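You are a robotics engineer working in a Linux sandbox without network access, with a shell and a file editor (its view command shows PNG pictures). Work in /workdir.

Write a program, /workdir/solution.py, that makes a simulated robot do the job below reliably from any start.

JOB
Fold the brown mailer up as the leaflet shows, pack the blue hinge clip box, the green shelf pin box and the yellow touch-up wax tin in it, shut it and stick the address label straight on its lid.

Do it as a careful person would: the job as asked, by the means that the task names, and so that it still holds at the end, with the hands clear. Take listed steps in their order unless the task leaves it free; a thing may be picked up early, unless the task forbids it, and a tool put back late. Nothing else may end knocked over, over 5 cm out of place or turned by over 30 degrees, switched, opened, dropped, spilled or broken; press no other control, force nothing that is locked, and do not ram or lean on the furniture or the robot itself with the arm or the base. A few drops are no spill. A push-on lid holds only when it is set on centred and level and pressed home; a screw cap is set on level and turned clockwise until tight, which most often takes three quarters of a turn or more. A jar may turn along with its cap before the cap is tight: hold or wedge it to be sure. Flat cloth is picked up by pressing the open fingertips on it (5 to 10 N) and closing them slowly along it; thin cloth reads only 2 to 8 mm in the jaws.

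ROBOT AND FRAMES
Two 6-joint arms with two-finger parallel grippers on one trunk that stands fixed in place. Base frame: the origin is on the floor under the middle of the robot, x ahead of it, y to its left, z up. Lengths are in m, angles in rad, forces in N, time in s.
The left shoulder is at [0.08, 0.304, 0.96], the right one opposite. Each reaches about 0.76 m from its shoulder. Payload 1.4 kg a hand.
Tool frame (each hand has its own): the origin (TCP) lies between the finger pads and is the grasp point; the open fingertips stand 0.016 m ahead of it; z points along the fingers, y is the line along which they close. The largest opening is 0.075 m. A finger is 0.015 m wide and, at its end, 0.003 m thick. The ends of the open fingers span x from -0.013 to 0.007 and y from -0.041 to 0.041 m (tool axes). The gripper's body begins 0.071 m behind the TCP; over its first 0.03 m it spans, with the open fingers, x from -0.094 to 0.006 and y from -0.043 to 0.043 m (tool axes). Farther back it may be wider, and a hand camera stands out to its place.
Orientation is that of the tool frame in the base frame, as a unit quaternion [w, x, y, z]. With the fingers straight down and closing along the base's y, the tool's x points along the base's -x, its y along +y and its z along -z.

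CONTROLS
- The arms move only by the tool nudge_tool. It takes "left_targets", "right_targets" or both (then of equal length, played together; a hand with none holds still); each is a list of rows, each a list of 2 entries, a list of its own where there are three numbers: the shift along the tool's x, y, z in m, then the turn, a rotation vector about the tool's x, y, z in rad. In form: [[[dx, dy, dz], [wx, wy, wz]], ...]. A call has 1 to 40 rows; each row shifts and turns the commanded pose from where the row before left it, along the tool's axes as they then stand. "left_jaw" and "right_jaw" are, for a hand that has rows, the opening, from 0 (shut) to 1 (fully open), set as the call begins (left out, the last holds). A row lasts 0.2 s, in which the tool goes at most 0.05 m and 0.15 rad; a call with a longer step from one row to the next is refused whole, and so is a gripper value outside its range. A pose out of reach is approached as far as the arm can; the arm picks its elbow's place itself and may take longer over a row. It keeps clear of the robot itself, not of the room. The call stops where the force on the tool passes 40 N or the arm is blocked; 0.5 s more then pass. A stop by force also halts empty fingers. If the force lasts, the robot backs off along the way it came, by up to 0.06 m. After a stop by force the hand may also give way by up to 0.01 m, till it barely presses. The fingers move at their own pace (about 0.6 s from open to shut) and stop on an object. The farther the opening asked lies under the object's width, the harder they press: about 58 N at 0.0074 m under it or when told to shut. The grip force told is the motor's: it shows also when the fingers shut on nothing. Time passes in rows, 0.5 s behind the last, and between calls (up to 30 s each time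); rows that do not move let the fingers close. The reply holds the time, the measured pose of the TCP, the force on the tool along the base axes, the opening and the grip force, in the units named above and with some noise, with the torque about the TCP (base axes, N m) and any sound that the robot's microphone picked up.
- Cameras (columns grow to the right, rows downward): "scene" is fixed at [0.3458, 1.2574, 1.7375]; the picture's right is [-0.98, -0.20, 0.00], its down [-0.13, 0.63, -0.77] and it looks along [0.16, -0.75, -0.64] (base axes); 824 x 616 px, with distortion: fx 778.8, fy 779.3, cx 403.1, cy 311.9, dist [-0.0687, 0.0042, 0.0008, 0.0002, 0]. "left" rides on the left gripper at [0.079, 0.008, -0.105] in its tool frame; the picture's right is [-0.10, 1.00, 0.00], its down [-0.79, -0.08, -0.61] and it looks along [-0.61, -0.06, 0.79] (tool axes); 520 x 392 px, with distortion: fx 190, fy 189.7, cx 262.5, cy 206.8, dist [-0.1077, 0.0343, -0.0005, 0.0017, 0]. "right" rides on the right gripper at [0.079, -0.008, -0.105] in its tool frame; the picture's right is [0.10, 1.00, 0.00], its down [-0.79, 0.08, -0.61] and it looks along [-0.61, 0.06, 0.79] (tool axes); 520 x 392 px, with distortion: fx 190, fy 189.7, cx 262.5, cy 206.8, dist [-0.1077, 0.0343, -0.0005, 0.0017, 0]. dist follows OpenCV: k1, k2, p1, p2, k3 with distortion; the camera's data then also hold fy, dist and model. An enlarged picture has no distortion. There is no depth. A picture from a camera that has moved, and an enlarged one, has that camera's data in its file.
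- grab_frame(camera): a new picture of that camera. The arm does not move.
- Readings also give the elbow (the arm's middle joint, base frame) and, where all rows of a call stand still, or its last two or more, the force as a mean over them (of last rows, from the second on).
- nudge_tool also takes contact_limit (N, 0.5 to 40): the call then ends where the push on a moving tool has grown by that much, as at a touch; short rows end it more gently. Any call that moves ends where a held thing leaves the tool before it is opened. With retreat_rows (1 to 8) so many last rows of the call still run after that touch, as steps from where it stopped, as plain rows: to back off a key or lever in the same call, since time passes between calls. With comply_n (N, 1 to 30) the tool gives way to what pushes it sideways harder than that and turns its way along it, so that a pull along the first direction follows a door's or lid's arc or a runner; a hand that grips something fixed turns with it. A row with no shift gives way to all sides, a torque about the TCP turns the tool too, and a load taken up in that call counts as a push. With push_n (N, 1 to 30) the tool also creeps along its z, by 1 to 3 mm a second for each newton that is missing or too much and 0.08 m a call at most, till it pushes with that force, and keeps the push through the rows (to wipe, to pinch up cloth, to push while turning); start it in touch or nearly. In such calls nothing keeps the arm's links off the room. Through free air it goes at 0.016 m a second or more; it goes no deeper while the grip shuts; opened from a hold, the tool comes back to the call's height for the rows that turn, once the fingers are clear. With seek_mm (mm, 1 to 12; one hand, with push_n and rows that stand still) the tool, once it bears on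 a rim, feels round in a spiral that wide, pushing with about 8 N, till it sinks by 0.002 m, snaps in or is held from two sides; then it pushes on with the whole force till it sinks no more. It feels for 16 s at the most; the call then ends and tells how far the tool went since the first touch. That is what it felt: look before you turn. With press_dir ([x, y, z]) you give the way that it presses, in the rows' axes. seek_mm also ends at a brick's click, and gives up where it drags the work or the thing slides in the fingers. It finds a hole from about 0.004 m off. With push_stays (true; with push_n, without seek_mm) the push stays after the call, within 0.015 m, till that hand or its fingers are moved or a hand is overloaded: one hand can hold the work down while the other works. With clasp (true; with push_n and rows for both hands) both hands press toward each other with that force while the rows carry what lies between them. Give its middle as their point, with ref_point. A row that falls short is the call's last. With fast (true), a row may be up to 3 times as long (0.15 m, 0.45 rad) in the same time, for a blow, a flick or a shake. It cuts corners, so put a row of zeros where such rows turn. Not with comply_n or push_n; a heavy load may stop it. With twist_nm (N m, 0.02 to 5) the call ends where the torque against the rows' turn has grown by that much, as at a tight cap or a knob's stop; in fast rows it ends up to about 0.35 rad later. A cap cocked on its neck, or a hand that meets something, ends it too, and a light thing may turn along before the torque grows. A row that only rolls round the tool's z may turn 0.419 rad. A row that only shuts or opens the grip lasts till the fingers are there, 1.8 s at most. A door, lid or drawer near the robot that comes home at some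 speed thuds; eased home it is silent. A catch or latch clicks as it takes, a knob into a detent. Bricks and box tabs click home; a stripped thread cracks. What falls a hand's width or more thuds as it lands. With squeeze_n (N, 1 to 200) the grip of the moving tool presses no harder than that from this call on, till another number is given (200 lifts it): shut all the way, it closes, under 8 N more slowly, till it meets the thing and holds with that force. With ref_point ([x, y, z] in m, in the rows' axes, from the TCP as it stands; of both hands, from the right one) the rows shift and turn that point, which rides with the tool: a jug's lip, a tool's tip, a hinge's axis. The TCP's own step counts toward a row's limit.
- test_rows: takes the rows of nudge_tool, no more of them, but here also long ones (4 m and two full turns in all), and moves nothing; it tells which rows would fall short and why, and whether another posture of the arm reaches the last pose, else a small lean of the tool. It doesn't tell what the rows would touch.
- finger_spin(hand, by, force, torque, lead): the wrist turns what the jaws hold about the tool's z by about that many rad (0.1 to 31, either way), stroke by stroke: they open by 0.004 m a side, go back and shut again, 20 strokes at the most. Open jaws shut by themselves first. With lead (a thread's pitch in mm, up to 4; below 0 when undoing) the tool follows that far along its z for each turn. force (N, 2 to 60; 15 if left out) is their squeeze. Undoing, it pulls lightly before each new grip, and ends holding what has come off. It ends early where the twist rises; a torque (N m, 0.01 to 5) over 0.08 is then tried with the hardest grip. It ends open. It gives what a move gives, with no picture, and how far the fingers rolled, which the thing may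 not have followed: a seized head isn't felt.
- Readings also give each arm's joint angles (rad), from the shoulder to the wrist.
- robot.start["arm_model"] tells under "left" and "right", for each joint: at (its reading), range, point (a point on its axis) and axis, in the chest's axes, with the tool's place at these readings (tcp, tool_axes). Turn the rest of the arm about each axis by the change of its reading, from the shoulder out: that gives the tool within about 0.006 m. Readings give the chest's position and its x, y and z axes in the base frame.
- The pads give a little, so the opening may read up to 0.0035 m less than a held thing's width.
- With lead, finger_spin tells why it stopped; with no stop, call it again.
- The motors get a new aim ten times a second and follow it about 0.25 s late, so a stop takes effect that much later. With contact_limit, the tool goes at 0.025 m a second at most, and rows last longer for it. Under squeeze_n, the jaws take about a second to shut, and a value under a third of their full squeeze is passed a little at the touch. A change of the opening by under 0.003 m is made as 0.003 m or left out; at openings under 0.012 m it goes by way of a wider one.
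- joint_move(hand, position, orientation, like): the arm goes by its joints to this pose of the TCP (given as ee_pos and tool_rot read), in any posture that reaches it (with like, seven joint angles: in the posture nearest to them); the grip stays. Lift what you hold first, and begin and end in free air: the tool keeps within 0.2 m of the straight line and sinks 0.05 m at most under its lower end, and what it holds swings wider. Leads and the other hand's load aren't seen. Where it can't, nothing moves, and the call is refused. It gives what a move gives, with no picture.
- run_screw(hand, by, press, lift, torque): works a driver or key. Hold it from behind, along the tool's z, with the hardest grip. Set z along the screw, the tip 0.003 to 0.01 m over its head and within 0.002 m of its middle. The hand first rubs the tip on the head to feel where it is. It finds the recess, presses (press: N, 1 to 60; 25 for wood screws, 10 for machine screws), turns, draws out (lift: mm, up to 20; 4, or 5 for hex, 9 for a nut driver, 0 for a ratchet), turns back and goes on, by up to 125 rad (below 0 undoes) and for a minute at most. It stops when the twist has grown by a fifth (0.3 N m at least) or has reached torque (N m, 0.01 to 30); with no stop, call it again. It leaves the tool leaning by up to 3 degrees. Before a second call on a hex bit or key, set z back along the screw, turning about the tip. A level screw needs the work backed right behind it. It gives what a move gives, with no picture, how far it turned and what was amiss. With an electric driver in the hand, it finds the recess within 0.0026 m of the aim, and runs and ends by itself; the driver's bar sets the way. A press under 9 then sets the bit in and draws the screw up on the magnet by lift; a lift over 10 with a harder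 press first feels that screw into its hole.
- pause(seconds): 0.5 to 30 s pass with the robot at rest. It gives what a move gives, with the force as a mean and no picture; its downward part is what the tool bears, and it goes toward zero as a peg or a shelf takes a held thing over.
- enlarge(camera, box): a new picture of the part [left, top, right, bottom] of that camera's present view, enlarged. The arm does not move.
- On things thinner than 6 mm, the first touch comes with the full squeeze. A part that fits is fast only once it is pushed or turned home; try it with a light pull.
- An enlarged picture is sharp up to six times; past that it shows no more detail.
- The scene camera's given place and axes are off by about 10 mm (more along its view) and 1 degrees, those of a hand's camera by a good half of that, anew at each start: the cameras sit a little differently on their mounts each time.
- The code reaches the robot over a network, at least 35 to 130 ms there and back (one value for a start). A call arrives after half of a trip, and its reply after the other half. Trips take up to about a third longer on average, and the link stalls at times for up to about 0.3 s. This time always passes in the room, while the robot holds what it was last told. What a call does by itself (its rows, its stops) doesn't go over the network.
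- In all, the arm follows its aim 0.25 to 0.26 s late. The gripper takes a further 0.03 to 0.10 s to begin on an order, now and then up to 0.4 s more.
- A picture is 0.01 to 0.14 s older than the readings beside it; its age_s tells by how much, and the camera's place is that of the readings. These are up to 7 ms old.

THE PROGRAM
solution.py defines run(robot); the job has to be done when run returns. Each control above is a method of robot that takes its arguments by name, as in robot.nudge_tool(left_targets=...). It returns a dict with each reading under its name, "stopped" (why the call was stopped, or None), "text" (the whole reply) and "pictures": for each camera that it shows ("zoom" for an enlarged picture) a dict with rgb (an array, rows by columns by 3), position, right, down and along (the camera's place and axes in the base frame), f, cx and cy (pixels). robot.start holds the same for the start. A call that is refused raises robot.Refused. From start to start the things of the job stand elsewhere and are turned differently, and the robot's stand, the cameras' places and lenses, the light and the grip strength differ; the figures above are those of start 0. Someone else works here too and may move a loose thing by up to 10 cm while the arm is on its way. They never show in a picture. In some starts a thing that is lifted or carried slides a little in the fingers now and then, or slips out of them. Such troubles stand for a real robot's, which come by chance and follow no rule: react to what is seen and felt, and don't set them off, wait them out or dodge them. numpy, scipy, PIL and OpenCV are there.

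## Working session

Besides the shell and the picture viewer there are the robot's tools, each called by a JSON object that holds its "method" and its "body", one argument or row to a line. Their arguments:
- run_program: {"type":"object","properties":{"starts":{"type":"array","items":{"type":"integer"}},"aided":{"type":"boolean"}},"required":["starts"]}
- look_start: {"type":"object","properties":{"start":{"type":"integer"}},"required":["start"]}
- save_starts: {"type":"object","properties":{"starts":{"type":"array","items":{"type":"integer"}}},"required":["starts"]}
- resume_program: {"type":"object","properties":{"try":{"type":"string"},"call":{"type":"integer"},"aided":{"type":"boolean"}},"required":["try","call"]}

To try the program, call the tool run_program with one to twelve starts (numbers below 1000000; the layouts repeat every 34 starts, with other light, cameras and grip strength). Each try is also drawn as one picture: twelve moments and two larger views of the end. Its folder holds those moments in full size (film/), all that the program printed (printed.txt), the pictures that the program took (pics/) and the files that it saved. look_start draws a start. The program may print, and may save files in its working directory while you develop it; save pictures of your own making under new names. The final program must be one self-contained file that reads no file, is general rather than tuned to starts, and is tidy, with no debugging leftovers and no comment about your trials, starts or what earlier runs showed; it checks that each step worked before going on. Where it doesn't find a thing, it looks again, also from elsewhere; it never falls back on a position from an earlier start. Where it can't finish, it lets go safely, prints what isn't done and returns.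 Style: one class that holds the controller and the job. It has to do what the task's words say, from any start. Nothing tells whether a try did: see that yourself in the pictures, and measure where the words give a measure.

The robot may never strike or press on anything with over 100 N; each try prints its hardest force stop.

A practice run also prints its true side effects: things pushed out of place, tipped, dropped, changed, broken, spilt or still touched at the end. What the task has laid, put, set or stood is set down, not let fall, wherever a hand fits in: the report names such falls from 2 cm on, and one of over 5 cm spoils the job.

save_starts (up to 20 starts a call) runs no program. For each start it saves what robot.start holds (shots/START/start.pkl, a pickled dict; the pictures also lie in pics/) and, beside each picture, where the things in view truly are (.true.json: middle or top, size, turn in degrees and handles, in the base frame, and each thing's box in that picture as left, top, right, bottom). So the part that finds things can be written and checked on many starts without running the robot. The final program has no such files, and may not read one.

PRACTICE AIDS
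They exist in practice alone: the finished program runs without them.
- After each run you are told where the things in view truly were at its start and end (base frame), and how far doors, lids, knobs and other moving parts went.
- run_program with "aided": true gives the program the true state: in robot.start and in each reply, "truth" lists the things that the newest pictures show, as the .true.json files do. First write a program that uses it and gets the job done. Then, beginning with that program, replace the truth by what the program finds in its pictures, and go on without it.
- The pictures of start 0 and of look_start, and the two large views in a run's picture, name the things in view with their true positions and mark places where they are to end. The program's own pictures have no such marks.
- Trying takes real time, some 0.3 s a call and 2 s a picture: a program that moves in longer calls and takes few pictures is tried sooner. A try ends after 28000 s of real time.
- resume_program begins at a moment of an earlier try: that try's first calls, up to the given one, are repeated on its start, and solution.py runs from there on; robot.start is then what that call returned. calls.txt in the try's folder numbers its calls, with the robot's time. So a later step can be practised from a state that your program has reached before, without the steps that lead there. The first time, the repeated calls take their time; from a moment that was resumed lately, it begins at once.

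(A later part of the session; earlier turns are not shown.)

```bash
cd /workdir && F(){ sed 's/the commanded pose is now the measured one//; s/ f[0-9]* / /' | cut -c1-160; }; echo "## 5"; sed -n '/== ears/,/Traceback/p' runs/083_start5/log.txt | grep -v "track [0-9.]* n[0-9]*  |\|rim \[\|lifted\| left [lr] tip\|around\|palm [81]" | F | head -48; grep "plan" runs/083_start5/log.txt
```

```text
## 5
== ears call 262 t=514
274 shut 0.0097 r tip[184 -21 35] err[0 -1 -4] F[1 -0 2] riw=27 row=8 rwt=8 dbox[0 10 -0]
276 dwelt 0.0024 r tip[111 -21 98] err[12 -1 -1] F[-4 0 -1] bw=70 riw=15 row=77 rwt=3 rw=69 dbox[0 10 -0]
281 recog 0.54 n267 row:40 rwt:6 riw:13 | bw=73 riw=17 row=46 rw=38 dbox[1 10 -1]
283 over r tip[115 5 59] err[-3 -2 -0] F[-2 1 -1] rbe=97 rfe=107 riw=22 row=92 rwt=9 dbox[1 10 -1]
285 rolled r tip[63 33 55] err[-13 7 19] F[-3 2 -5] bw=69 fw=69 rbe=147 rfe=148 riw=47 row=105 rwt=50 dbox[-0 10 -0]
286 shut 0.0 5.3 r tip[79 54 73] err[-15 28 43] F[-1 2 -8] rbe=142 rfe=142 riw=25 rwt=38 dbox[0 11 -0]
   !! 289 stopped in row 5 (right hand): the force on the tool passed its limit at 62 N (the readings are from after the stop); 
291 rubbed r tip[143 21 17] err[44 -5 2] F[2 2 -7] fw=71 rbe=92 rfe=87 row=84 rwt=30 dbox[-6 13 -1]
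295 palm 22 r tip[130 18 8] err[31 -8 -5] F[5 1 -15] rbe=99 rfe=100 row=93 rwt=18 dbox[-6 13 -1]
301 recog 0.52 n200 row:60 rwt:43 riw:72 | bw=67 rbe=92 rfe=87 row=58 rwt=22 dbox[-6 17 -2]
303 over r tip[110 3 62] err[-8 -4 3] F[-0 0 0] row=85 dbox[-6 17 -2]
305 rolled r tip[59 29 56] err[-17 3 20] F[-2 3 -5] rbe=121 rfe=129 riw=56 row=100 rwt=44 dbox[-7 19 -1]
306 shut 0.0332 29.5 r tip[66 33 61] err[-29 7 31] F[0 7 -9] fw=69 rbe=119 riw=82 rwt=22 dbox[-8 19 -1]
309 rubbed r tip[172 24 9] err[73 -2 -6] F[-2 -3 -4] rbe=72 rfe=82 riw=85 row=5 rwt=48 dbox[-8 19 -1]
314 recog 0.50 n214 row:49 rwt:43 riw:39 | rbe=87 rfe=87 riw=46 row=34 rwt=41 dbox[-16 17 -3]
316 over r tip[110 3 63] err[-8 -4 4] F[-1 1 -1] riw=50 row=48 rwt=46 dbox[-16 17 -3]
318 rolled r tip[52 25 54] err[-24 -1 18] F[-1 5 -6] bw=74 rbe=132 rfe=125 riw=75 row=99 rwt=31 dbox[-17 19 -2]
319 shut 0.034 26.5 r tip[56 31 60] err[-38 5 30] F[2 6 -7] bw=72 rbe=128 rfe=122 riw=90 rwt=17 dbox[-18 21 0]
322 rubbed r tip[169 19 9] err[70 -7 -6] F[-1 -1 -5] bw=68 rbe=72 rfe=87 riw=60 row=17 rwt=63 dbox[-18 21 0]
327 recog 0.45 n243 row:87 rwt:81 riw:100 | fw=71 rbe=92 riw=50 row=48 rwt=46 dbox[-20 23 0]
335 recog 0.55 n439 row:43 rwt:53 riw:49 |  dbox[0 11 1]
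338 recog 0.55 n571 row:48 rwt:37 riw:63 |  dbox[-3 15 2]
342 over r tip[109 3 64] err[-9 -4 5] F[-1 1 -0] row=58 rwt=48 dbox[-3 15 2]
344 rolled r tip[69 20 44] err[-7 -6 8] F[-2 3 -3] bw=70 rbe=106 rfe=106 riw=86 row=95 rwt=36 dbox[-3 15 2]
345 shut 0.0321 28.6 r tip[80 23 45] err[-15 -3 15] F[-1 7 -8] rbe=91 rfe=91 riw=110 row=90 rwt=29 dbox[-3 16 2]
348 rubbed r tip[78 23 44] err[-21 -3 29] F[6 10 -14] riw=112 dbox[-3 17 3]
   !! 351 stopped in row 3 (right hand): the held thing left the tool; 
355 recog 0.51 n192 row:51 rwt:52 riw:49 | fw=72 rbe=87 rfe=87 riw=66 row=49 rwt=45 dbox[-6 11 -0]
357 over r tip[110 3 61] err[-8 -4 2] F[-1 1 -0]  dbox[-6 11 -0]
359 rolled r tip[68 17 32] err[-8 -9 -4] F[-2 2 -2] rbe=94 rfe=94 riw=94 row=90 rwt=39 dbox[-6 11 -0]
360 shut 0.0359 29.6 r tip[75 19 34] err[-20 -7 4] F[1 4 -4] bw=72 rbe=89 rfe=89 riw=111 rwt=33 dbox[-6 11 -0]
363 rubbed r tip[75 19 32] err[-24 -7 17] F[8 8 -13] fw=74 riw=113 rwt=35 dbox[-4 13 1]
368 recog 0.55 n181 row:51 rwt:48 riw:47 | fw=76 rbe=86 rfe=87 riw=67 rw=10 dbox[-6 12 -2]
370 over r tip[110 3 61] err[-8 -4 2] F[-0 0 0] row=50 rwt=39 dbox[-6 12 -2]
372 rolled r tip[70 16 32] err[-6 -10 -4] F[-1 1 -1] bw=73 rbe=91 rfe=91 riw=90 row=89 rwt=45 dbox[-6 12 -2]
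373 shut 0.0294 27.5 r tip[78 19 33] err[-16 -7 3] F[1 4 -4] rbe=89 riw=112 rwt=38 dbox[-6 12 -1]
376 rubbed r tip[81 20 31] err[-18 -6 16] F[7 7 -11] bw=76 fw=77 riw=114 rwt=44 dbox[-3 13 -1]
381 recog 0.51 n200 row:52 rwt:49 riw:47 | rbe=86 rfe=87 riw=67 row=56 dbox[-6 15 -1]
388 over r tip[110 2 63] err[-8 -5 4] F[-1 1 -0] lid=-2 row=50 dbox[-8 14 -1]
390 rolled r tip[69 18 30] err[-6 -8 -6] F[-1 -1 2] rbe=90 rfe=89 riw=81 row=88 rwt=56 dbox[-8 14 -1]
391 shut 0.0181 27.1 r tip[83 19 30] err[-11 -7 0] F[1 2 -3] bw=78 riw=116 rwt=50 dbox[-8 14 -1]
394 rubbed r tip[88 22 22] err[-11 -4 7] F[8 3 -7] bw=80 fw=80 riw=121 row=90 dbox[-3 16 -2]
399 recog 0.54 n195 row:49 rwt:53 riw:50 | rbe=87 rfe=87 riw=70 row=53 rwt=44 dbox[-4 12 -2]
401 over r tip[112 3 63] err[-6 -4 4] F[-2 1 -1] row=51 dbox[-4 12 -2]
403 rolled r tip[71 17 30] err[-4 -9 -6] F[-1 0 -0] rbe=92 rfe=90 riw=82 row=90 rwt=54 dbox[-4 12 -2]
404 shut 0.0086 33.7 r tip[91 21 28] err[-3 -5 -2] F[0 1 -2] rbe=90 riw=117 rwt=63 dbox[-4 12 -2]
407 rubbed r tip[92 22 20] err[-7 -4 5] F[7 3 -7] bw=82 fw=82 riw=115 rwt=65 dbox[-4 12 -2]
 29 plan [480 -31 -90] [440 -20 -88] [440 -20 -88] [440 50 -88] [440 -20 -88]   dbox[-2 7 1]
```

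```bash
cd /workdir && F(){ sed 's/the commanded pose is now the measured one//; s/ f[0-9]* / /; s/ tip\[/ [/; s/dbox.*//' | cut -c1-120; }; for s in 2 9 10 7 20 27; do echo "## $s"; sed -n '/== ears/,/== sides/p' runs/083_start$s/log.txt | grep "rolled\|shut.* [0-9][0-9]\.[0-9] \|click\|astride\|seat 31\|!!" | F; done
```

```text
## 2
412 rolled r [71 26 43] err[-5 0 7] F[-2 -1 -1] rfe=97 riw=37 rwt=89 
413 shut 0.0162 27.3 r [87 30 40] err[-7 4 10] F[1 -0 -1] rfe=90 riw=86 rwt=80 
   !! 420 stopped in row 3 (right hand): the arm was blocked (hand on something outside); 
   !! 438 heard: click, click
479 rolled l [-72 24 42] err[3 -2 -0] F[2 -1 0] liw=96 low=90 lwt=29 
480 shut 0.0106 27.8 l [-91 26 38] err[3 0 2] F[-0 1 -3] liw=128 lwt=45 
   !! 485 heard: click, click
## 9
366 rolled r [69 31 52] err[-7 5 16] F[-2 0 -3] rbe=102 rfe=108 riw=49 rwt=67 
367 shut 0.0158 31.6 r [87 32 39] err[-7 6 9] F[1 -2 -0] rbe=90 rfe=90 riw=89 rwt=78 
   !! 374 heard: click, click
420 rolled l [-70 24 40] err[6 -2 -2] F[1 -2 1] liw=56 low=90 lwt=69 
421 shut 0.0168 30.2 l [-86 26 36] err[9 0 0] F[-1 -1 -1] lbe=90 liw=77 lwt=87 
433 rolled l [-70 18 28] err[6 -8 -8] F[1 -2 2] lfe=90 liw=63 low=90 lwt=72 
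434 shut 0.0088 33.1 l [-90 21 26] err[5 -5 -4] F[-1 0 -1] liw=110 
   !! 437 heard: click, click
## 10
303 rolled r [68 25 42] err[-7 -1 6] F[-2 1 -3] rbe=92 rfe=95 riw=38 rwt=88 
304 shut 0.0165 32.6 r [85 29 39] err[-10 3 9] F[0 1 -3] rbe=90 rfe=90 riw=84 rwt=81 
320 rolled r [69 17 29] err[-7 -9 -7] F[-2 2 -1] rbe=90 rfe=90 riw=78 row=90 rwt=59 
321 shut 0.0086 37.8 r [90 21 26] err[-5 -5 -4] F[0 2 -2] riw=109 rwt=71 
   !! 324 heard: click, click
370 rolled l [-72 24 41] err[4 -2 -1] F[2 -0 -1] liw=46 lwt=79 
371 shut 0.0178 32.2 l [-88 26 38] err[7 0 2] F[-1 1 -2] liw=66 lwt=95 
383 rolled l [-71 16 29] err[5 -10 -7] F[1 1 -1] lbe=90 lfe=90 liw=57 low=90 lwt=78 
384 shut 0.0089 31.9 l [-92 20 27] err[3 -6 -3] F[-1 1 -1] liw=105 lwt=75 
   !! 387 heard: click, click
## 7
328 rolled r [70 30 47] err[-6 4 11] F[-2 -1 -2] fw=85 rbe=99 rfe=105 riw=51 rwt=69 
329 shut 0.0086 33.0 r [92 33 41] err[-2 7 11] F[-0 -1 -2] rbe=90 rfe=90 riw=111 
   !! 334 heard: click, click
380 rolled l [-71 28 44] err[5 2 2] F[2 -1 0] liw=43 low=90 lwt=79 
381 shut 0.0178 29.7 l [-88 29 40] err[7 3 4] F[-1 1 -2] liw=64 lwt=96 
393 rolled l [-72 20 31] err[4 -6 -5] F[1 -1 2] lfe=90 liw=57 low=90 lwt=78 
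394 shut 0.0086 35.6 l [-92 24 29] err[3 -2 -1] F[-0 1 -2] liw=107 lwt=73 
   !! 397 heard: click, click
## 20
328 rolled r [71 28 47] err[-5 2 11] F[-2 1 -2] fw=82 rbe=108 rfe=104 riw=65 row=92 rwt=56 
329 shut 0.0086 34.0 r [93 31 38] err[-2 5 8] F[-1 1 -2] rbe=90 rfe=90 riw=112 row=90 rwt=68 
   !! 334 heard: click, click
380 rolled l [-72 25 43] err[4 -1 1] F[2 -0 -1] liw=50 lwt=74 
381 shut 0.0172 27.3 l [-89 27 40] err[6 1 4] F[-1 -0 -1] liw=72 lwt=90 
393 rolled l [-69 19 31] err[7 -7 -5] F[1 0 -0] lbe=90 lfe=90 liw=56 low=90 lwt=78 
394 shut 0.0088 32.5 l [-89 22 30] err[5 -4 0] F[-0 2 -2] fw=88 liw=106 lwt=74 
   !! 397 heard: click, click
## 27
331 rolled r [73 25 40] err[-2 -1 4] F[-2 -0 -1] rbe=98 rfe=93 riw=37 rwt=89 
332 shut 0.0157 26.6 r [90 28 38] err[-4 2 8] F[0 1 -3] rbe=91 rfe=90 riw=88 rwt=79 
   !! 339 stopped in row 3 (right hand): the arm was blocked (hand on something outside); 
350 rolled r [75 17 29] err[-1 -9 -7] F[-2 1 -0] rfe=90 riw=72 row=90 rwt=65 
351 shut 0.0087 34.4 r [95 22 27] err[0 -4 -3] F[-0 2 -2] riw=111 rwt=69 
   !! 354 heard: click, click
401 rolled l [-69 23 42] err[7 -3 0] F[1 -0 -1] liw=37 low=90 lwt=84 
402 shut 0.0165 28.8 l [-87 26 41] err[8 -0 5] F[-1 0 -1] lbe=89 lfe=89 liw=68 low=89 lwt=94 
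418 rolled l [-69 18 32] err[6 -8 -4] F[1 -1 1] liw=54 low=90 lwt=78 
419 shut 0.0142 29.0 l [-86 20 30] err[9 -6 -0] F[-2 0 0] liw=98 lwt=73 
   !! 422 heard: click, click
```

```bash
cd /workdir && wc -l src/*.py && cat src/a_base.py src/b_mailer.py
```

```text
   152 src/a_base.py
   155 src/b_mailer.py
   398 src/c_vision.py
    70 src/c_zplan.py
   347 src/d_control.py
   438 src/e_fold.py
   149 src/f_shut.py
   224 src/g_pack.py
    82 src/h_label.py
   181 src/i_job.py
    90 src/z_dev.py
  2286 total
"""Folds a roll-end mailer from its flat blank, packs three things in it, shuts it and labels it.

The box frame lies on the bench under the middle of the mailer's base: X to the right seen from the front wall,
Y toward the lid, Z up. Lengths are in m, forces in N, fold angles and headings in degrees.
"""
import re
from contextlib import suppress
from types import SimpleNamespace

import cv2
import numpy as np
from scipy.optimize import least_squares
from scipy.spatial.transform import Rotation

HANDS = ('left', 'right')
SIDE = {'left': -1, 'right': 1}
OTHER = {'left': 'right', 'right': 'left'}
BENCH = 0.74
CARD = 0.003
OPENING = 0.075
TIP = np.array([-0.001, 0, 0.016])
PALM_EDGE = np.array([0.006, 0, -0.071])
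JOINTS = [0, 1, 3, 4, 5, 6]
STIFFNESS = np.array([80, 80, 80, 10, 10, 10.0])
FLEX = np.array([3.3, 0.4, 1.8, 6, 5.5, 6]) * 1e-3
FRICTION_LAG = np.array([4, 13, 7, 6, 7, 7]) * 1e-3
STRAIGHTEST = 0.7
BODY_CORNER = np.array([0.12, 0.836])
HAND_BALLS = ((0, -0.04, 0.008, 0.012), (0, 0.04, 0.008, 0.012), (0.087, 0, -0.118, 0.026), (-0.045, 0, -0.08, 0.075),
              (-0.044, 0, -0.2, 0.08))
UP = np.array([0, 0, 1.0])


# ---------------------------------------------------------------- poses

def unit(v):
    v = np.asarray(v, float)
    return v / np.linalg.norm(v)


def cos_sin(deg):
    return np.cos(np.radians(deg)), np.sin(np.radians(deg))


def rexp(w):
    return cv2.Rodrigues(np.asarray(w, float).reshape(3, 1))[0]


def rlog(R):
    return Rotation.from_matrix(R).as_rotvec()


def turn_z(deg):
    return rexp([0, 0, np.radians(deg)])


def pose(R=np.eye(3), p=(0, 0, 0)):
    M = np.eye(4)
    M[:3, :3], M[:3, 3] = R, p
    return M


def on_bench(x, y, heading):
    return pose(turn_z(heading), [x, y, BENCH])


def heading_of(M):
    return np.degrees(np.arctan2(M[1, 0], M[0, 0]))


def wrap(deg, period=360):
    return (deg + period / 2) % period - period / 2


def inverse(M):
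    return pose(M[:3, :3].T, -M[:3, :3].T @ M[:3, 3])


def apply(M, points):
    return np.asarray(points, float) @ M[:3, :3].T + M[:3, 3]


def nearest_rotation(A):
    U, _, V = np.linalg.svd(A)
    return U @ V


def axes(z, x):
    """The rotation with this z axis whose x axis is nearest to x."""
    z = unit(z)
    x = unit(np.asarray(x, float) - z * np.dot(x, z))
    return np.column_stack([x, np.cross(z, x), z])


def lean(toward, tilt):
    """A direction that points down and leans by tilt toward the given heading."""
    (ca, sa), (ct, st) = cos_sin(toward), cos_sin(tilt)
    return np.array([st * ca, st * sa, -ct])


def tip_at(p, R, point=TIP):
    return pose(R, np.asarray(p, float) - R @ point)


def between(A, B, s):
    R = A[:3, :3] @ rexp(s * rlog(A[:3, :3].T @ B[:3, :3]))
    return tip_at((1 - s) * apply(A, TIP) + s * apply(B, TIP), R)


def gap(A, B):
    """How far the fingertip goes and the tool turns from one pose to the other."""
    return np.linalg.norm(apply(A, TIP) - apply(B, TIP)), np.linalg.norm(rlog(A[:3, :3].T @ B[:3, :3]))


# ---------------------------------------------------------------- arm model

def arm_model(data, chest):
    limits = np.array(data['range'])[JOINTS]
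    limits[2, 0] = STRAIGHTEST / 2
    return SimpleNamespace(
        at=np.array(data['at'])[JOINTS], limits=limits,
        points=np.array(data['point'])[JOINTS] + chest, axes=np.array([unit(data['axis'][j]) for j in JOINTS]),
        tool=pose(nearest_rotation(np.array(data['tool_axes']).T), np.array(data['tcp']) + chest))


def forward(model, q):
    """The tool's pose, its Jacobian and the joints' places."""
    G, places, directions = np.eye(4), np.zeros((6, 3)), np.zeros((6, 3))
    for i in range(6):
        places[i], directions[i] = G[:3, :3] @ model.points[i] + G[:3, 3], G[:3, :3] @ model.axes[i]
        R = rexp(model.axes[i] * (q[i] - model.at[i]))
        G = G @ pose(R, model.points[i] - R @ model.points[i])
    M = G @ model.tool
    return M, np.vstack([np.cross(directions, M[:3, 3] - places).T, directions.T]), places


def solve_joints(model, M, q, margin=0.0):
    """Joint angles near q for the pose M, and the error that is left."""
    for _ in range(40):
        F, J, _ = forward(model, q)
        e = np.r_[M[:3, 3] - F[:3, 3], 0.2 * rlog(M[:3, :3] @ F[:3, :3].T)]
        if np.abs(e).max() < 1e-4:
            break
        J[3:] *= 0.2
        d = np.linalg.solve(J.T @ J + 1e-4 * np.eye(6), J.T @ e)
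        if d[2] < 0 and q[2] <= model.limits[2, 0] + margin:
            J[:, 2] = 0
            d = np.linalg.solve(J.T @ J + 1e-4 * np.eye(6), J.T @ e)
        q = np.clip(q + d * min(1, 0.5 / np.abs(d).max()), model.limits[:, 0] + margin, model.limits[:, 1] - margin)
    return q, np.linalg.norm(e)


# ---------------------------------------------------------------- the mailer

WALL_Y, EAR_X, OUTER_X, TOP_X, INNER_X, RIM_X = 0.0555, 0.0947, 0.0982, 0.1574, 0.1642, 0.221
LID_Y, WING_X, TUCK_Y = 0.1145, 0.087, 0.222
WALL_SPAN, LID_SPAN, SIDE_FACE = LID_Y - WALL_Y, TUCK_Y - LID_Y, OUTER_X + CARD / 2


def mirrored(outline):
    return [(-x, y) for x, y in outline][::-1]


def rounded(cx, cy, r, first, last, n):
    return [(cx + r * np.cos(a), cy + r * np.sin(a)) for a in np.radians(np.linspace(first, last, n))]


def cut_panels():
    """Each panel's parent, a point on its crease, the crease's axis and its outline in the flat blank."""
    def both(half):
        return half + mirrored(half)
    table = {
        'base': (None, None, None, both([(OUTER_X, -WALL_Y), (OUTER_X, WALL_Y)])),
        'front wall': ('base', (0, -WALL_Y), (-1, 0),
                       both(rounded(0, -0.114, 0.0105, 70, 0, 3) + [(EAR_X, -0.114), (EAR_X, -WALL_Y)])),
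        'back wall': ('base', (0, WALL_Y), (1, 0), both([(EAR_X, WALL_Y), (EAR_X, LID_Y)])),
        'lid': ('back wall', (0, LID_Y), (1, 0), both([(WING_X, LID_Y), (WING_X, TUCK_Y)])),
        'tuck flap': ('lid', (0, TUCK_Y), (1, 0), both([(0.0825, TUCK_Y)] + rounded(0.0585, 0.252, 0.024, 0, 90, 5)))}
    ear = [(EAR_X, 0.0587), (0.147, 0.0587), (0.147, 0.097), (0.124, 0.111), (EAR_X, 0.1125)]
    wing = [(WING_X, 0.117), (0.1, 0.121), (0.115, 0.133), (0.128, 0.149), (0.137, 0.162), (0.137, 0.198),
            (WING_X, 0.216)]
    for hand, s in SIDE.items():
        for name, parent, x, outline in (
                ('front ear', 'front wall', EAR_X, [(x, -y) for x, y in ear][::-1]),
                ('back ear', 'back wall', EAR_X, ear),
                ('outer wall', 'base', OUTER_X, [(OUTER_X, -0.057), (TOP_X, -0.057), (TOP_X, 0.057), (OUTER_X, 0.057)]),
                ('wall top', f'{hand} outer wall', TOP_X,
                 [(TOP_X, -0.055), (INNER_X, -0.055), (INNER_X, 0.055), (TOP_X, 0.055)]),
                ('inner wall', f'{hand} wall top', INNER_X,
                 [(INNER_X, -0.0535), (RIM_X, -0.05), (RIM_X, 0.05), (INNER_X, 0.0535)]),
                ('wing', 'lid', WING_X, wing)):
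            table[f'{hand} {name}'] = (parent, (s * x, 0), (0, -s), outline if s > 0 else mirrored(outline))
    return {name: SimpleNamespace(parent=row[0], point=row[1], axis=row[2], outline=row[3])
            for name, row in table.items()}


PANELS = cut_panels()
NAMES = list(PANELS)
CUT, CREASE, SLOT, SLIT, FOLD, FLUTES = range(6)


def carried_by(name):
    return [] if name == 'base' else carried_by(PANELS[name].parent) + [name]


def panel_frames(angles):
    """Where each panel's part of the flat blank lies in the box frame at these fold angles."""
    frames = {'base': np.eye(4)}
    for name in NAMES[1:]:
        panel = PANELS[name]
        R, p = rexp(np.radians(angles.get(name, 0)) * np.array([*panel.axis, 0])), np.array([*panel.point, CARD / 2])
        frames[name] = frames[panel.parent] @ pose(R, p - R @ p)
    return frames


def rim_pieces(step=0.012):
    """The panels' rims in short pieces: each one's panel, ends, kind and the panel beyond it."""
    rows = []

    def add(panel, a, b, kind, beyond=-1):
        n = max(1, round(np.linalg.norm(np.subtract(b, a)) / step))
        points = np.linspace(a, b, n + 1)
        rows.extend((panel, *points[i], *points[i + 1], kind, beyond) for i in range(n))

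    def on_crease(panel, ends):
        return all(abs((x - panel.point[0]) * panel.axis[1] - (y - panel.point[1]) * panel.axis[0]) < 1e-5
                   for x, y in ends)

    for k, (name, panel) in enumerate(PANELS.items()):
        for ends in zip(panel.outline, panel.outline[1:] + panel.outline[:1]):
            children = [j for j, p in enumerate(PANELS.values()) if p.parent == name and on_crease(p, ends)]
            if panel.parent and on_crease(panel, ends):
                add(k, *ends, CREASE, NAMES.index(panel.parent))
            elif children:
                add(k, *ends, CREASE, children[0])
            elif np.linalg.norm(np.subtract(*ends)) > 0.004:
                add(k, *ends, SLIT if all(abs(x) < 0.158 and 0.056 < abs(y) < 0.059 for x, y in ends) else CUT)
    for sx in (1, -1):
        for sy in (1, -1):
            slot = [(sx * x, sy * y) for x, y in ((0.089, 0.0175), (0.089, 0.041), (0.094, 0.041), (0.094, 0.0175))]
            slot = slot[::sx * sy]
            for ends in zip(slot, slot[1:] + slot[:1]):
                add(0, *ends, SLOT)
    rows = np.array(rows)
    a, b = rows[:, 1:3], rows[:, 3:5]
    along = (b - a) / np.linalg.norm(b - a, axis=1)[:, None]
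    return SimpleNamespace(panel=rows[:, 0].astype(int), a=a, b=b, outward=np.c_[along[:, 1], -along[:, 0]],
                           kind=rows[:, 5].astype(int), beyond=rows[:, 6].astype(int))


RIMS = rim_pieces()
HULLS = [cv2.convexHull(np.float32(p.outline))[:, 0].astype(float) for p in PANELS.values()]
CARRIES = {hinge: np.array([hinge in carried_by(n) for n in NAMES]) for hinge in NAMES[1:]}


def behind_card(points, eye, frames):
    """Which points lie behind a panel, seen from the eye."""
    hidden = np.zeros(len(points), bool)
    for frame, hull in zip(frames, HULLS):
        p, e = (apply(inverse(frame), x) - UP * CARD / 2 for x in (points, eye))
        k = np.nonzero((p[:, 2] * e[2] < 0) & (np.abs(p[:, 2]) > 0.002))[0]
        x = p[k, :2] + (e[:2] - p[k, :2]) * (p[k, 2] / (p[k, 2] - e[2]))[:, None]
        d = np.roll(hull, -1, 0) - hull
        d /= np.linalg.norm(d, axis=1)[:, None]
        hidden[k] |= (d[:, 0] * (x[:, None, 1] - hull[:, 1]) - d[:, 1] * (x[:, None, 0] - hull[:, 0]) > -0.001).all(1)
    return hidden


# ---------------------------------------------------------------- the other things

LABEL, FEEDER, LEAFLET = (0.06, 0.08), (0.12, 0.118, 0.075), (0.42, 0.193)
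LEAFLET_SLOPE = np.array([0, 0.454, 0.891])
FEEDER_BEHIND, LID_Z, LABEL_X, LABEL_TILT, LABEL_DROOP = 0.043, 0.0605, 0.02, 50, 46


def flat_item(name, size, tilts, berths, shove=0.0, lid=None):
    """An item whose frame lies under its middle; the jaws close along its y. Of the round tin only the lid has colour.

    The fingers carry it into the box at one of the tilts. A berth tells the X and Y at which it is lowered, the height
    of what it comes to lie on, and the X and Y at which it is set down. It is then shoved so far to the right.
    """
    half = np.array(size[:2]) / 2
    rim = rounded(0, 0, half[0], 0, 340, 18) if lid else [half * (a, b) for a in (-1, 1) for b in (-1, 1)]
    return SimpleNamespace(name=name, colour=name.split()[0], size=size, round=bool(lid), radius=np.linalg.norm(rim[0]),
                           corners=np.array([(*p, size[2] - z) for p in rim for z in (0, lid or size[2])]),
                           tilts=tilts, berths=berths, shove=shove)


ITEMS = (flat_item('blue hinge clip box', (0.09, 0.052, 0.018), (35, 39, 30), shove=0.015, berths=(
             (0.028, 0.002, 0, 0.032, 0.006), (0.02, 0.007, 0, 0.032, 0.008), (0.02, -0.004, 0, 0.032, 0.002))),
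         flat_item('green shelf pin box', (0.044, 0.064, 0.016), (46, 43), (
             (-0.025, 0.018, 0, -0.025, 0.034), (-0.031, 0.024, 0, -0.029, 0.034), (0.03, 0.018, 0.018, 0.03, 0.018))),
         flat_item('yellow touch-up wax tin', (0.048, 0.048, 0.016), (25,), lid=0.007, berths=(
             (-0.026, -0.021, 0, -0.026, -0.015), (-0.029, -0.026, 0, -0.029, -0.019),
             (-0.026, -0.015, 0, -0.026, -0.012), (0.035, -0.018, 0.018, 0.035, -0.014))))


def label_attitude(camera, skew, tilt=LABEL_TILT):
    """The fingers' attitude in the label's frame."""
    return axes(lean(90, tilt), [camera, 0, 0]) @ rexp([0, np.radians(skew * camera), 0])

def laying(grip, slope, reach=0.066, up=0.0):
    """The hand's pose in the box frame while the label slopes down from the jaws to its far end's place on the lid."""
    c, s = cos_sin(slope)
    return tip_at([LABEL_X, 0.04 - reach * c, LID_Z + reach * s + up], label_attitude(*grip[:2]))
```

```bash
cd /workdir && cat src/d_control.py
```

```text
# Where the right hand holds the base down while a wall is folded: out, y and the fingers' attitude.
WALL_HOLDS = {'back wall': (-0.01, -0.03, (80, 46, 80)), 'front wall': (0.045, 0.023, (35, 26, 90))}
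EAR_HOLD, SIDE_HOLD, LABEL_HOLD = (0.045, -0.006, (55, 14, 95)), (0.015, -0.01, (60, 29, 0)), (-20, 45, 90)
# The wall's angle, the ear's angle and the fingers' slant while a wall is turned up; last, where it is let go.
WALL_STAGES = {'back wall': ((0, 42, 0), (45, 36, 10), (72, 18, 30), (92, 0, 37), (98, -18, 45), (66, 2, 37)),
               'front wall': ((0, 42, -10), (35, 38, 20), (60, 24, 42), (88, 2, 52), (100, -11, 50), (68, 0, 55))}

# The pushing finger's attitude (toward, tilt, roll) by the angle of the flap that it pushes.
FRONT_PUSH = ((20, 65, 25, 90), (60, 60, 32, 90), (90, 58, 42, 85), (105, 55, 45, 55), (120, 52, 45, 15),
              (135, 50, 45, -10), (150, 45, 44, -20))
# The angles of a side's outer wall, top and inner wall that it may be left at.
ROLLED_SIDE = ((90, 80, 100), (58, 40, 65), (57, 54, 48))
RAISED_SIDE = ((50, 3, 9), (0, 4, 16))
# The lid's and the tuck flap's angles after a try to shut it.
OPEN_LID = ((18, 72), (2, 60), (36, 72), (54, 72))
# How the label may be taken: the camera's side, the fingers' skew and their tilt.
LABEL_GRIPS = ((1, 0, 50), (-1, 0, 50), (1, 20, 50), (-1, -20, 50), (1, 20, 42), (-1, -20, 42), (1, 32, 42), (1, 20, 35))
ASIDE_TILTS = (25, 35, 12, 45, 0)
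LABEL_LOOKOUTS = ((0.42, -0.27), (0.55, -0.3), (0.36, -0.15), (0.36, -0.4))
ITEM_LOOKOUTS = ((0.48, 0.4), (0.4, 0.55), (0.58, 0.3), (0.36, 0.25), (0.42, 0.05))


def scheduled(table, at):
    first, *others = np.transpose(table)
    return [np.interp(at, first, column) for column in others]


class Unfinished(Exception):
    """A step could not be done."""


def tries(count, done, failure):
    """Counts the tries at a step till it is done."""
    for attempt in range(count):
        if done():
            return
        yield attempt
    if not done():
        raise Unfinished(failure)


class MailerJob:
    """The two arms' controller and the job that it does."""

    def __init__(self, robot):
        self.robot, self.reading = robot, robot.start
        self.arms = {}
        for hand in HANDS:
            model = arm_model(robot.start['arm_model'][hand], np.array(robot.start['chest position']))
            self.arms[hand] = SimpleNamespace(model=model, offset=np.zeros(6), mount=np.eye(4), jaw=1.0, holding=False)
            self.adopt(hand)
        self.scene_error = np.eye(4)
        self.box, self.angles = None, dict.fromkeys(NAMES[1:], 0.0)
        self.sightings, self.survey, self.clicks = [], [], 0
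        self.trouble, self.carrying = None, False
        self.places, self.label, self.leaflet, self.wood = {}, None, None, None
        self.plan, self.station = None, None

    # ------------------------------------------------------------ moving

    def call(self, control, **arguments):
        reply = getattr(self.robot, control)(**arguments)
        if 'left_ee_pos' in reply:
            self.reading = reply
        self.clicks += sum(line.count('click') for line in reply['text'].splitlines() if line.startswith('heard'))
        return reply

    def read_joints(self, hand):
        return np.array(self.reading[f'{hand}_joint angles'])[JOINTS]

    def read_pose(self, hand):
        w, x, y, z = self.reading[f'{hand}_tool_rot']
        return pose(Rotation.from_quat([x, y, z, w]).as_matrix(), self.reading[f'{hand}_ee_pos'])

    def correction(self, hand, q, offset):
        """What turns a pose reckoned from the motors into the true one."""
        model = self.arms[hand].model
        return forward(model, q + offset)[0] @ inverse(forward(model, q)[0])

    def torques(self, hand):
        """The joints' outside load, from how far they stand off their command."""
        arm, q = self.arms[hand], self.read_joints(hand)
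        return STIFFNESS * (solve_joints(arm.model, arm.sent, q)[0] - q - arm.lag)

    def true_pose(self, hand):
        offset = self.arms[hand].offset - FLEX * self.torques(hand)
        return self.correction(hand, self.read_joints(hand), offset) @ self.read_pose(hand)

    def felt(self, hand):
        """The force with which the fingertip pushes."""
        M, J, _ = forward(self.arms[hand].model, self.read_joints(hand))
        J = J[:3] + np.cross(J[3:].T, M[:3, :3] @ TIP).T
        trust = 1 / (STIFFNESS * FRICTION_LAG)
        return np.linalg.lstsq(J.T * trust[:, None], trust * self.torques(hand), rcond=None)[0]

    def adopt(self, hand):
        """Takes the hand's present pose as its aim, as the robot does after a stop."""
        arm = self.arms[hand]
        arm.sent, arm.lag, arm.force, arm.adrift = self.read_pose(hand), np.zeros(6), np.zeros(6), True
        arm.aim, arm.q = self.true_pose(hand), self.read_joints(hand) + arm.offset

    def command_for(self, hand, aim, force):
        """The pose to ask for so that the soft, sticky joints bring the fingertip to the aim and push with the force.

        The force has six entries: its last three are a torque about the fingertip.
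        """
        arm = self.arms[hand]
        q, _ = solve_joints(arm.model, aim, arm.q)
        arm.lag = np.clip(arm.lag + 4 * (q - arm.q), -FRICTION_LAG, FRICTION_LAG)
        arm.q, arm.aim, arm.force = q, aim, force
        torque = forward(arm.model, q)[1].T @ np.r_[force[:3], force[3:] + np.cross(aim[:3, :3] @ TIP, force[:3])]
        asked = q - arm.offset + torque * (1 / STIFFNESS + FLEX) + arm.lag
        return forward(arm.model, np.clip(asked, arm.model.limits[:, 0] + 0.01, arm.model.limits[:, 1] - 0.01))[0]

    def go(self, paths, speed=0.22, jaws=None, still=0, **options):
        """Plays a path of poses, or of poses with forces, for each hand named. Tells whether it ran to its end."""
        jaws, steps = jaws or {}, {}
        for hand in {**paths, **jaws}:
            arm, path = self.arms[hand], paths.get(hand, [])
            path = [(w, []) if isinstance(w, np.ndarray) else w for w in [(arm.aim, arm.force), *path]]
            steps[hand] = [(M, np.pad(force, (0, 6 - len(force)))) for M, force in path]
        legs = max(2, *map(len, steps.values()))
        steps = {hand: s + s[-1:] * (legs - len(s)) for hand, s in steps.items()}
        commands = []
        for i in range(legs - 1):
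            need = max(max(far / speed, turn / 0.68, np.linalg.norm(s[i + 1][1] - s[i][1]) / 20)
                       for s in steps.values() for far, turn in [gap(s[i][0], s[i + 1][0])])
            count = max(1, int(np.ceil(need / 0.2 - 1e-6)))
            commands += [{hand: self.command_for(hand, between(s[i][0], s[i + 1][0], u), (1 - u) * s[i][1] + u * s[i + 1][1])
                          for hand, s in steps.items()} for u in np.arange(1, count + 1) / count]
        return self.send(commands + commands[-1:] * still, jaws, options)

    def in_rows(self, commands):
        """The commands with more put in between wherever a step is too long for one row."""
        rows, last = [], {hand: self.arms[hand].sent for hand in commands[0]}
        for wanted in commands:
            parts = max(int(max((far + 0.016 * turn) / 0.049, turn / 0.148)) + 1
                        for hand in wanted for far, turn in [gap(last[hand], wanted[hand])])
            rows += [{hand: between(last[hand], M, (k + 1) / parts) for hand, M in wanted.items()} for k in range(parts)]
            last = wanted
        return rows

    def send(self, commands, jaws, options):
        """Plays the commands. Where card coming off the fingers or a resting hand stops a call, the rest is played on."""
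        for hand, jaw in jaws.items():
            self.arms[hand].jaw = float(np.clip(jaw, 0, 1))
        orders, slips = {f'{hand}_jaw': self.arms[hand].jaw for hand in jaws}, 0
        while commands:
            commands, arguments = self.in_rows(commands), {**options, **orders}
            for hand in commands[0]:
                poses = [self.arms[hand].sent] + [row[hand] for row in commands[:40]]
                shifts = [inverse(a) @ b for a, b in zip(poses, poses[1:])]
                arguments[f'{hand}_targets'] = [[d[:3, 3].tolist(), rlog(d[:3, :3]).tolist()] for d in shifts]
                self.arms[hand].sent = poses[-1]
            reply, orders = self.call('nudge_tool', **arguments), {}
            self.trouble = reply['stopped'] or ('out of reach' if 'hand out of reach' in reply['text'] else None)
            if not self.trouble:
                commands = commands[40:]
                continue
            reset = [hand for hand in HANDS if reply['stopped'] or f'{hand} hand out of reach' in reply['text']]
            resting = {hand: self.arms[hand].sent for hand in reset if hand not in commands[0]}
            for hand in reset:
                self.arms[hand].sent, self.arms[hand].adrift = self.read_pose(hand), True
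            row = re.search(r'stopped in row (\d+) \((\w+) hand', reply['text'])
            if slips < 4 and (('left the tool' in self.trouble and not self.carrying) or (row and row[2] in resting)):
                slips += 1
                commands = [{**resting, **c} for c in commands[min(int(row[1]) if row else 1, len(commands)) - 1:]]
                continue
            for hand in commands[0]:
                sent = self.arms[hand].sent
                self.adopt(hand)
                self.arms[hand].sent = sent
            if resting:
                trouble = self.trouble
                self.send([resting], {}, {})
                self.trouble = trouble
            return False
        return True

    def anchor(self, hand):
        """In free air: gives the robot an absolute aim again after a stop has left it in doubt."""
        arm = self.arms[hand]
        if arm.adrift:
            x, y, z, w = Rotation.from_matrix(arm.sent[:3, :3]).as_quat().tolist()
            with suppress(self.robot.Refused):
                self.call('joint_move', hand=hand, position=arm.sent[:3, 3].tolist(), orientation=[w, x, y, z])
                arm.adrift = False

    def wait(self, seconds):
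        self.call('pause', seconds=float(seconds))

    def within_reach(self, hand, aim):
        """The aim, leant away from the shoulder about its fingertip as far as the arm's length asks for."""
        model, tip = self.arms[hand].model, apply(aim, TIP)
        across = np.cross(unit((tip - model.points[0]) * [1, 1, 0]), UP)
        q = model.at
        for _ in range(12):
            q, error = solve_joints(model, aim, np.where(np.arange(6) == 2, np.maximum(q, 0.7), q), 0.05)
            lack = 0.52 * (np.cos(q[2] / 2) - np.cos(STRAIGHTEST / 2)) + error
            if lack < 0.001:
                break
            aim = tip_at(tip, rexp(across * min(lack / 0.25, 0.15)) @ aim[:3, :3])
        return aim

    def settle(self, hands, most=10, rounds=3, close=0.002, along=(1, 1, 1)):
        """Takes up the load that keeps the fingertips off their aims. Tells how far off they still are."""
        counted = self.box[:3, :3] * along @ self.box[:3, :3].T
        for left in range(rounds, -1, -1):
            off = {hand: counted @ (apply(self.arms[hand].aim, TIP) - apply(self.true_pose(hand), TIP)) for hand in hands}
            worst = max(map(np.linalg.norm, off.values()))
            if worst < close or not left:
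                return worst
            paths = {}
            for hand in hands:
                arm = self.arms[hand]
                M, J, _ = forward(arm.model, arm.q)
                J = J[:3] + np.cross(J[3:].T, M[:3, :3] @ TIP).T
                more = np.pad(counted @ np.linalg.solve(J * (1 / STIFFNESS + FLEX) @ J.T, off[hand]), (0, 3))
                paths[hand] = [(arm.aim, np.clip(arm.force + more, np.minimum(arm.force, -most), np.maximum(arm.force, most)))]
            self.go(paths, still=1)

    # ------------------------------------------------------------ seeing

    def view_of(self, camera, picture):
        view = make_view(picture)
        view.camera = camera
        if camera in HANDS:
            view.q, view.sag = self.read_joints(camera), FLEX * self.torques(camera) * self.arms[camera].force.any()
        return self.corrected(view)

    def corrected(self, view):
        if view.camera in HANDS:
            arm = self.arms[view.camera]
            view.pose = view.prior = self.correction(view.camera, view.q, arm.offset - view.sag) @ view.told @ arm.mount
        else:
            view.pose = view.prior = self.scene_error @ view.told
        return view

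    def look(self, camera):
        return self.view_of(camera, self.call('grab_frame', camera=camera)['pictures'][camera])

    def measure(self, views, box, spans, guesses):
        """Takes up the box's pose and fold angles from the views, if one of the guesses fits them."""
        fit = max((measure_mailer(views, box, self.angles, spans or {}, guess) for guess in guesses), key=evidence)
        if fit.score > 0.45:
            self.box, self.angles = fit.box, fit.angles
        self.fit = fit
        return fit.score > 0.45

    def track(self, spans=None, cameras=HANDS, guesses=((),)):
        """Brings the box's pose and the angles of the creases named up to date from new pictures."""
        return self.measure([self.look(camera) for camera in cameras], self.box, spans, guesses)

    def watch(self, spans=None, cameras=HANDS, guesses=((),)):
        """Tracks the box; where it is not seen in its place, both hands look for it from above."""
        if self.track(spans, cameras, guesses):
            return
        for out, height in ((0.2, 0.22), (0.16, 0.26), (0.26, 0.2)):
            self.park(*HANDS)
            self.go({hand: [self.overview(hand, out, -0.06, height, 20, 15, 30)] for hand in HANDS}, still=2)
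            views = [self.look(hand) for hand in HANDS]
            if self.measure(views, search_mailer(views, self.box, {**self.angles, **dict(guesses[0])}), spans, guesses):
                self.park(*HANDS)
                self.track(spans, HANDS, guesses)
                return
        raise Unfinished('the mailer is not to be seen')

    def note_sighting(self, view, slack):
        """Measures where a hand's camera stands to the flat blank."""
        fit = fit_mailer([view], self.box, {}, box_slack=(1e-5, 1e-5), camera_slack=slack)
        if fit.score < 0.5:
            fit = locate_blank(view)
            view.prior = self.box @ inverse(fit.box) @ fit.poses[0]
            if gap(view.prior, view.told)[1] > 0.3:
                return
        else:
            view.prior = fit.poses[0]
        fit = fit_mailer([view], self.box, {}, box_slack=(1e-5, 1e-5), camera_slack=(0.05, 0.2), widths=(3, 2, 1.5, 1.5))
        if fit.score > 0.48 and fit.count > 60:
            lever = apply(view.pose, [0, 0, 0.15]) - view.pose[:3, 3]
            swing = np.block([[np.eye(3), np.cross(np.eye(3), lever).T * -1], [np.zeros((3, 3)), np.eye(3)]])
            doubt = fit.covariance[3:, 3:] + swing @ np.diag(np.repeat([0.0007, 0.002], 3) ** 2) @ swing.T
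            self.sightings.append(SimpleNamespace(hand=view.camera, q=view.q, told=view.told, box=self.box, pose=view.pose,
                                                  weight=np.linalg.inv(np.linalg.cholesky(doubt))))

    def solve_calibration(self):
        """Finds the joints' offsets, the cameras' mounting errors and the blank's pose that explain the sightings."""
        spread = np.r_[np.tile([0.01, 0.015, 0.02, 0.04, 0.04, 0.04, 0.006, 0.006, 0.008, 0.012, 0.012, 0.012], 2),
                       0.1, 0.1, 0.5]

        def unpack(x):
            hands = {hand: (p[:6], pose(rexp(p[9:]), p[6:9])) for hand, p in zip(HANDS, x[:24].reshape(2, 12))}
            return hands, pose(rexp(UP * x[26]) @ self.box[:3, :3], self.box[:3, 3] + [*x[24:26], 0])

        def misfits(x):
            hands, box = unpack(x)
            out = []
            for s in self.sightings:
                offset, mount = hands[s.hand]
                camera = s.box @ inverse(box) @ self.correction(s.hand, s.q, offset) @ s.told @ mount
                out.append(s.weight @ np.r_[camera[:3, 3] - s.pose[:3, 3], rlog(camera[:3, :3] @ s.pose[:3, :3].T)])
            return np.array(out)

        x = np.zeros(27)
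        while self.sightings:
            x = least_squares(lambda x: np.r_[misfits(x).ravel(), x / spread], x, x_scale=spread, loss='soft_l1',
                              f_scale=2, max_nfev=15, ftol=1e-4).x
            errors = np.linalg.norm(misfits(x), axis=1)
            if errors.max() < 7:
                break
            del self.sightings[errors.argmax()]
        hands, self.box = unpack(x)
        for hand, arm in self.arms.items():
            arm.q = arm.q - arm.offset + hands[hand][0]
            arm.offset, arm.mount = hands[hand]
            arm.aim = forward(arm.model, arm.q)[0]
        self.misfit = errors

    def find_blank(self, views):
        fits = [locate_blank(view) for view in views]
        support = [sum((g.score - 0.3) * g.count for g in fits if np.less(gap(f.box, g.box), (0.07, 0.2)).all())
                   + 0.1 * f.score * f.count for f in fits]
        best = fits[int(np.argmax(support))]
        return best.box if best.score > 0.48 and best.count > 100 else None

    def survey_pose(self, hand, middle, toward, tilt, roll, x, out, height):
        s = -SIDE[hand]
        R = axes(lean(-s * toward, tilt), turn_z(s * roll) @ [-1, 0, 0])
        return tip_at([x, middle + s * out, BENCH + height], R)

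    def calibrate(self):
        self.box = self.find_blank([self.view_of(c, p) for c, p in self.robot.start['pictures'].items()])
        x, middle = 0.41, np.clip(self.box[1, 3], -0.05, 0.1)
        for hand in HANDS:
            self.anchor(hand)
        stations = ((0, 10, 0, 0.03, 0.22, 0.22), (0, 0, -70, -0.03, 0.18, 0.15), (90, 35, -60, 0, 0.1, 0.12),
                    (90, 42, 0, 0.02, 0.08, 0.12), (0, 5, 25, 0.0, 0.12, 0.13), (20, 35, 0, 0.1, 0.11, 0.2),
                    (0, 10, -25, 0.03, 0.3, 0.2))
        for i, (toward, tilt, roll, dx, out, height) in enumerate(stations):
            self.go({hand: [self.survey_pose(hand, middle, toward, tilt, roll, x + dx, out, height)] for hand in HANDS},
                    still=2)
            for hand in HANDS:
                view = self.look(hand)
                self.survey.append(view)
                self.note_sighting(view, (0.015, 0.06) if i < 2 else (0.008, 0.03))
            self.solve_calibration()
```

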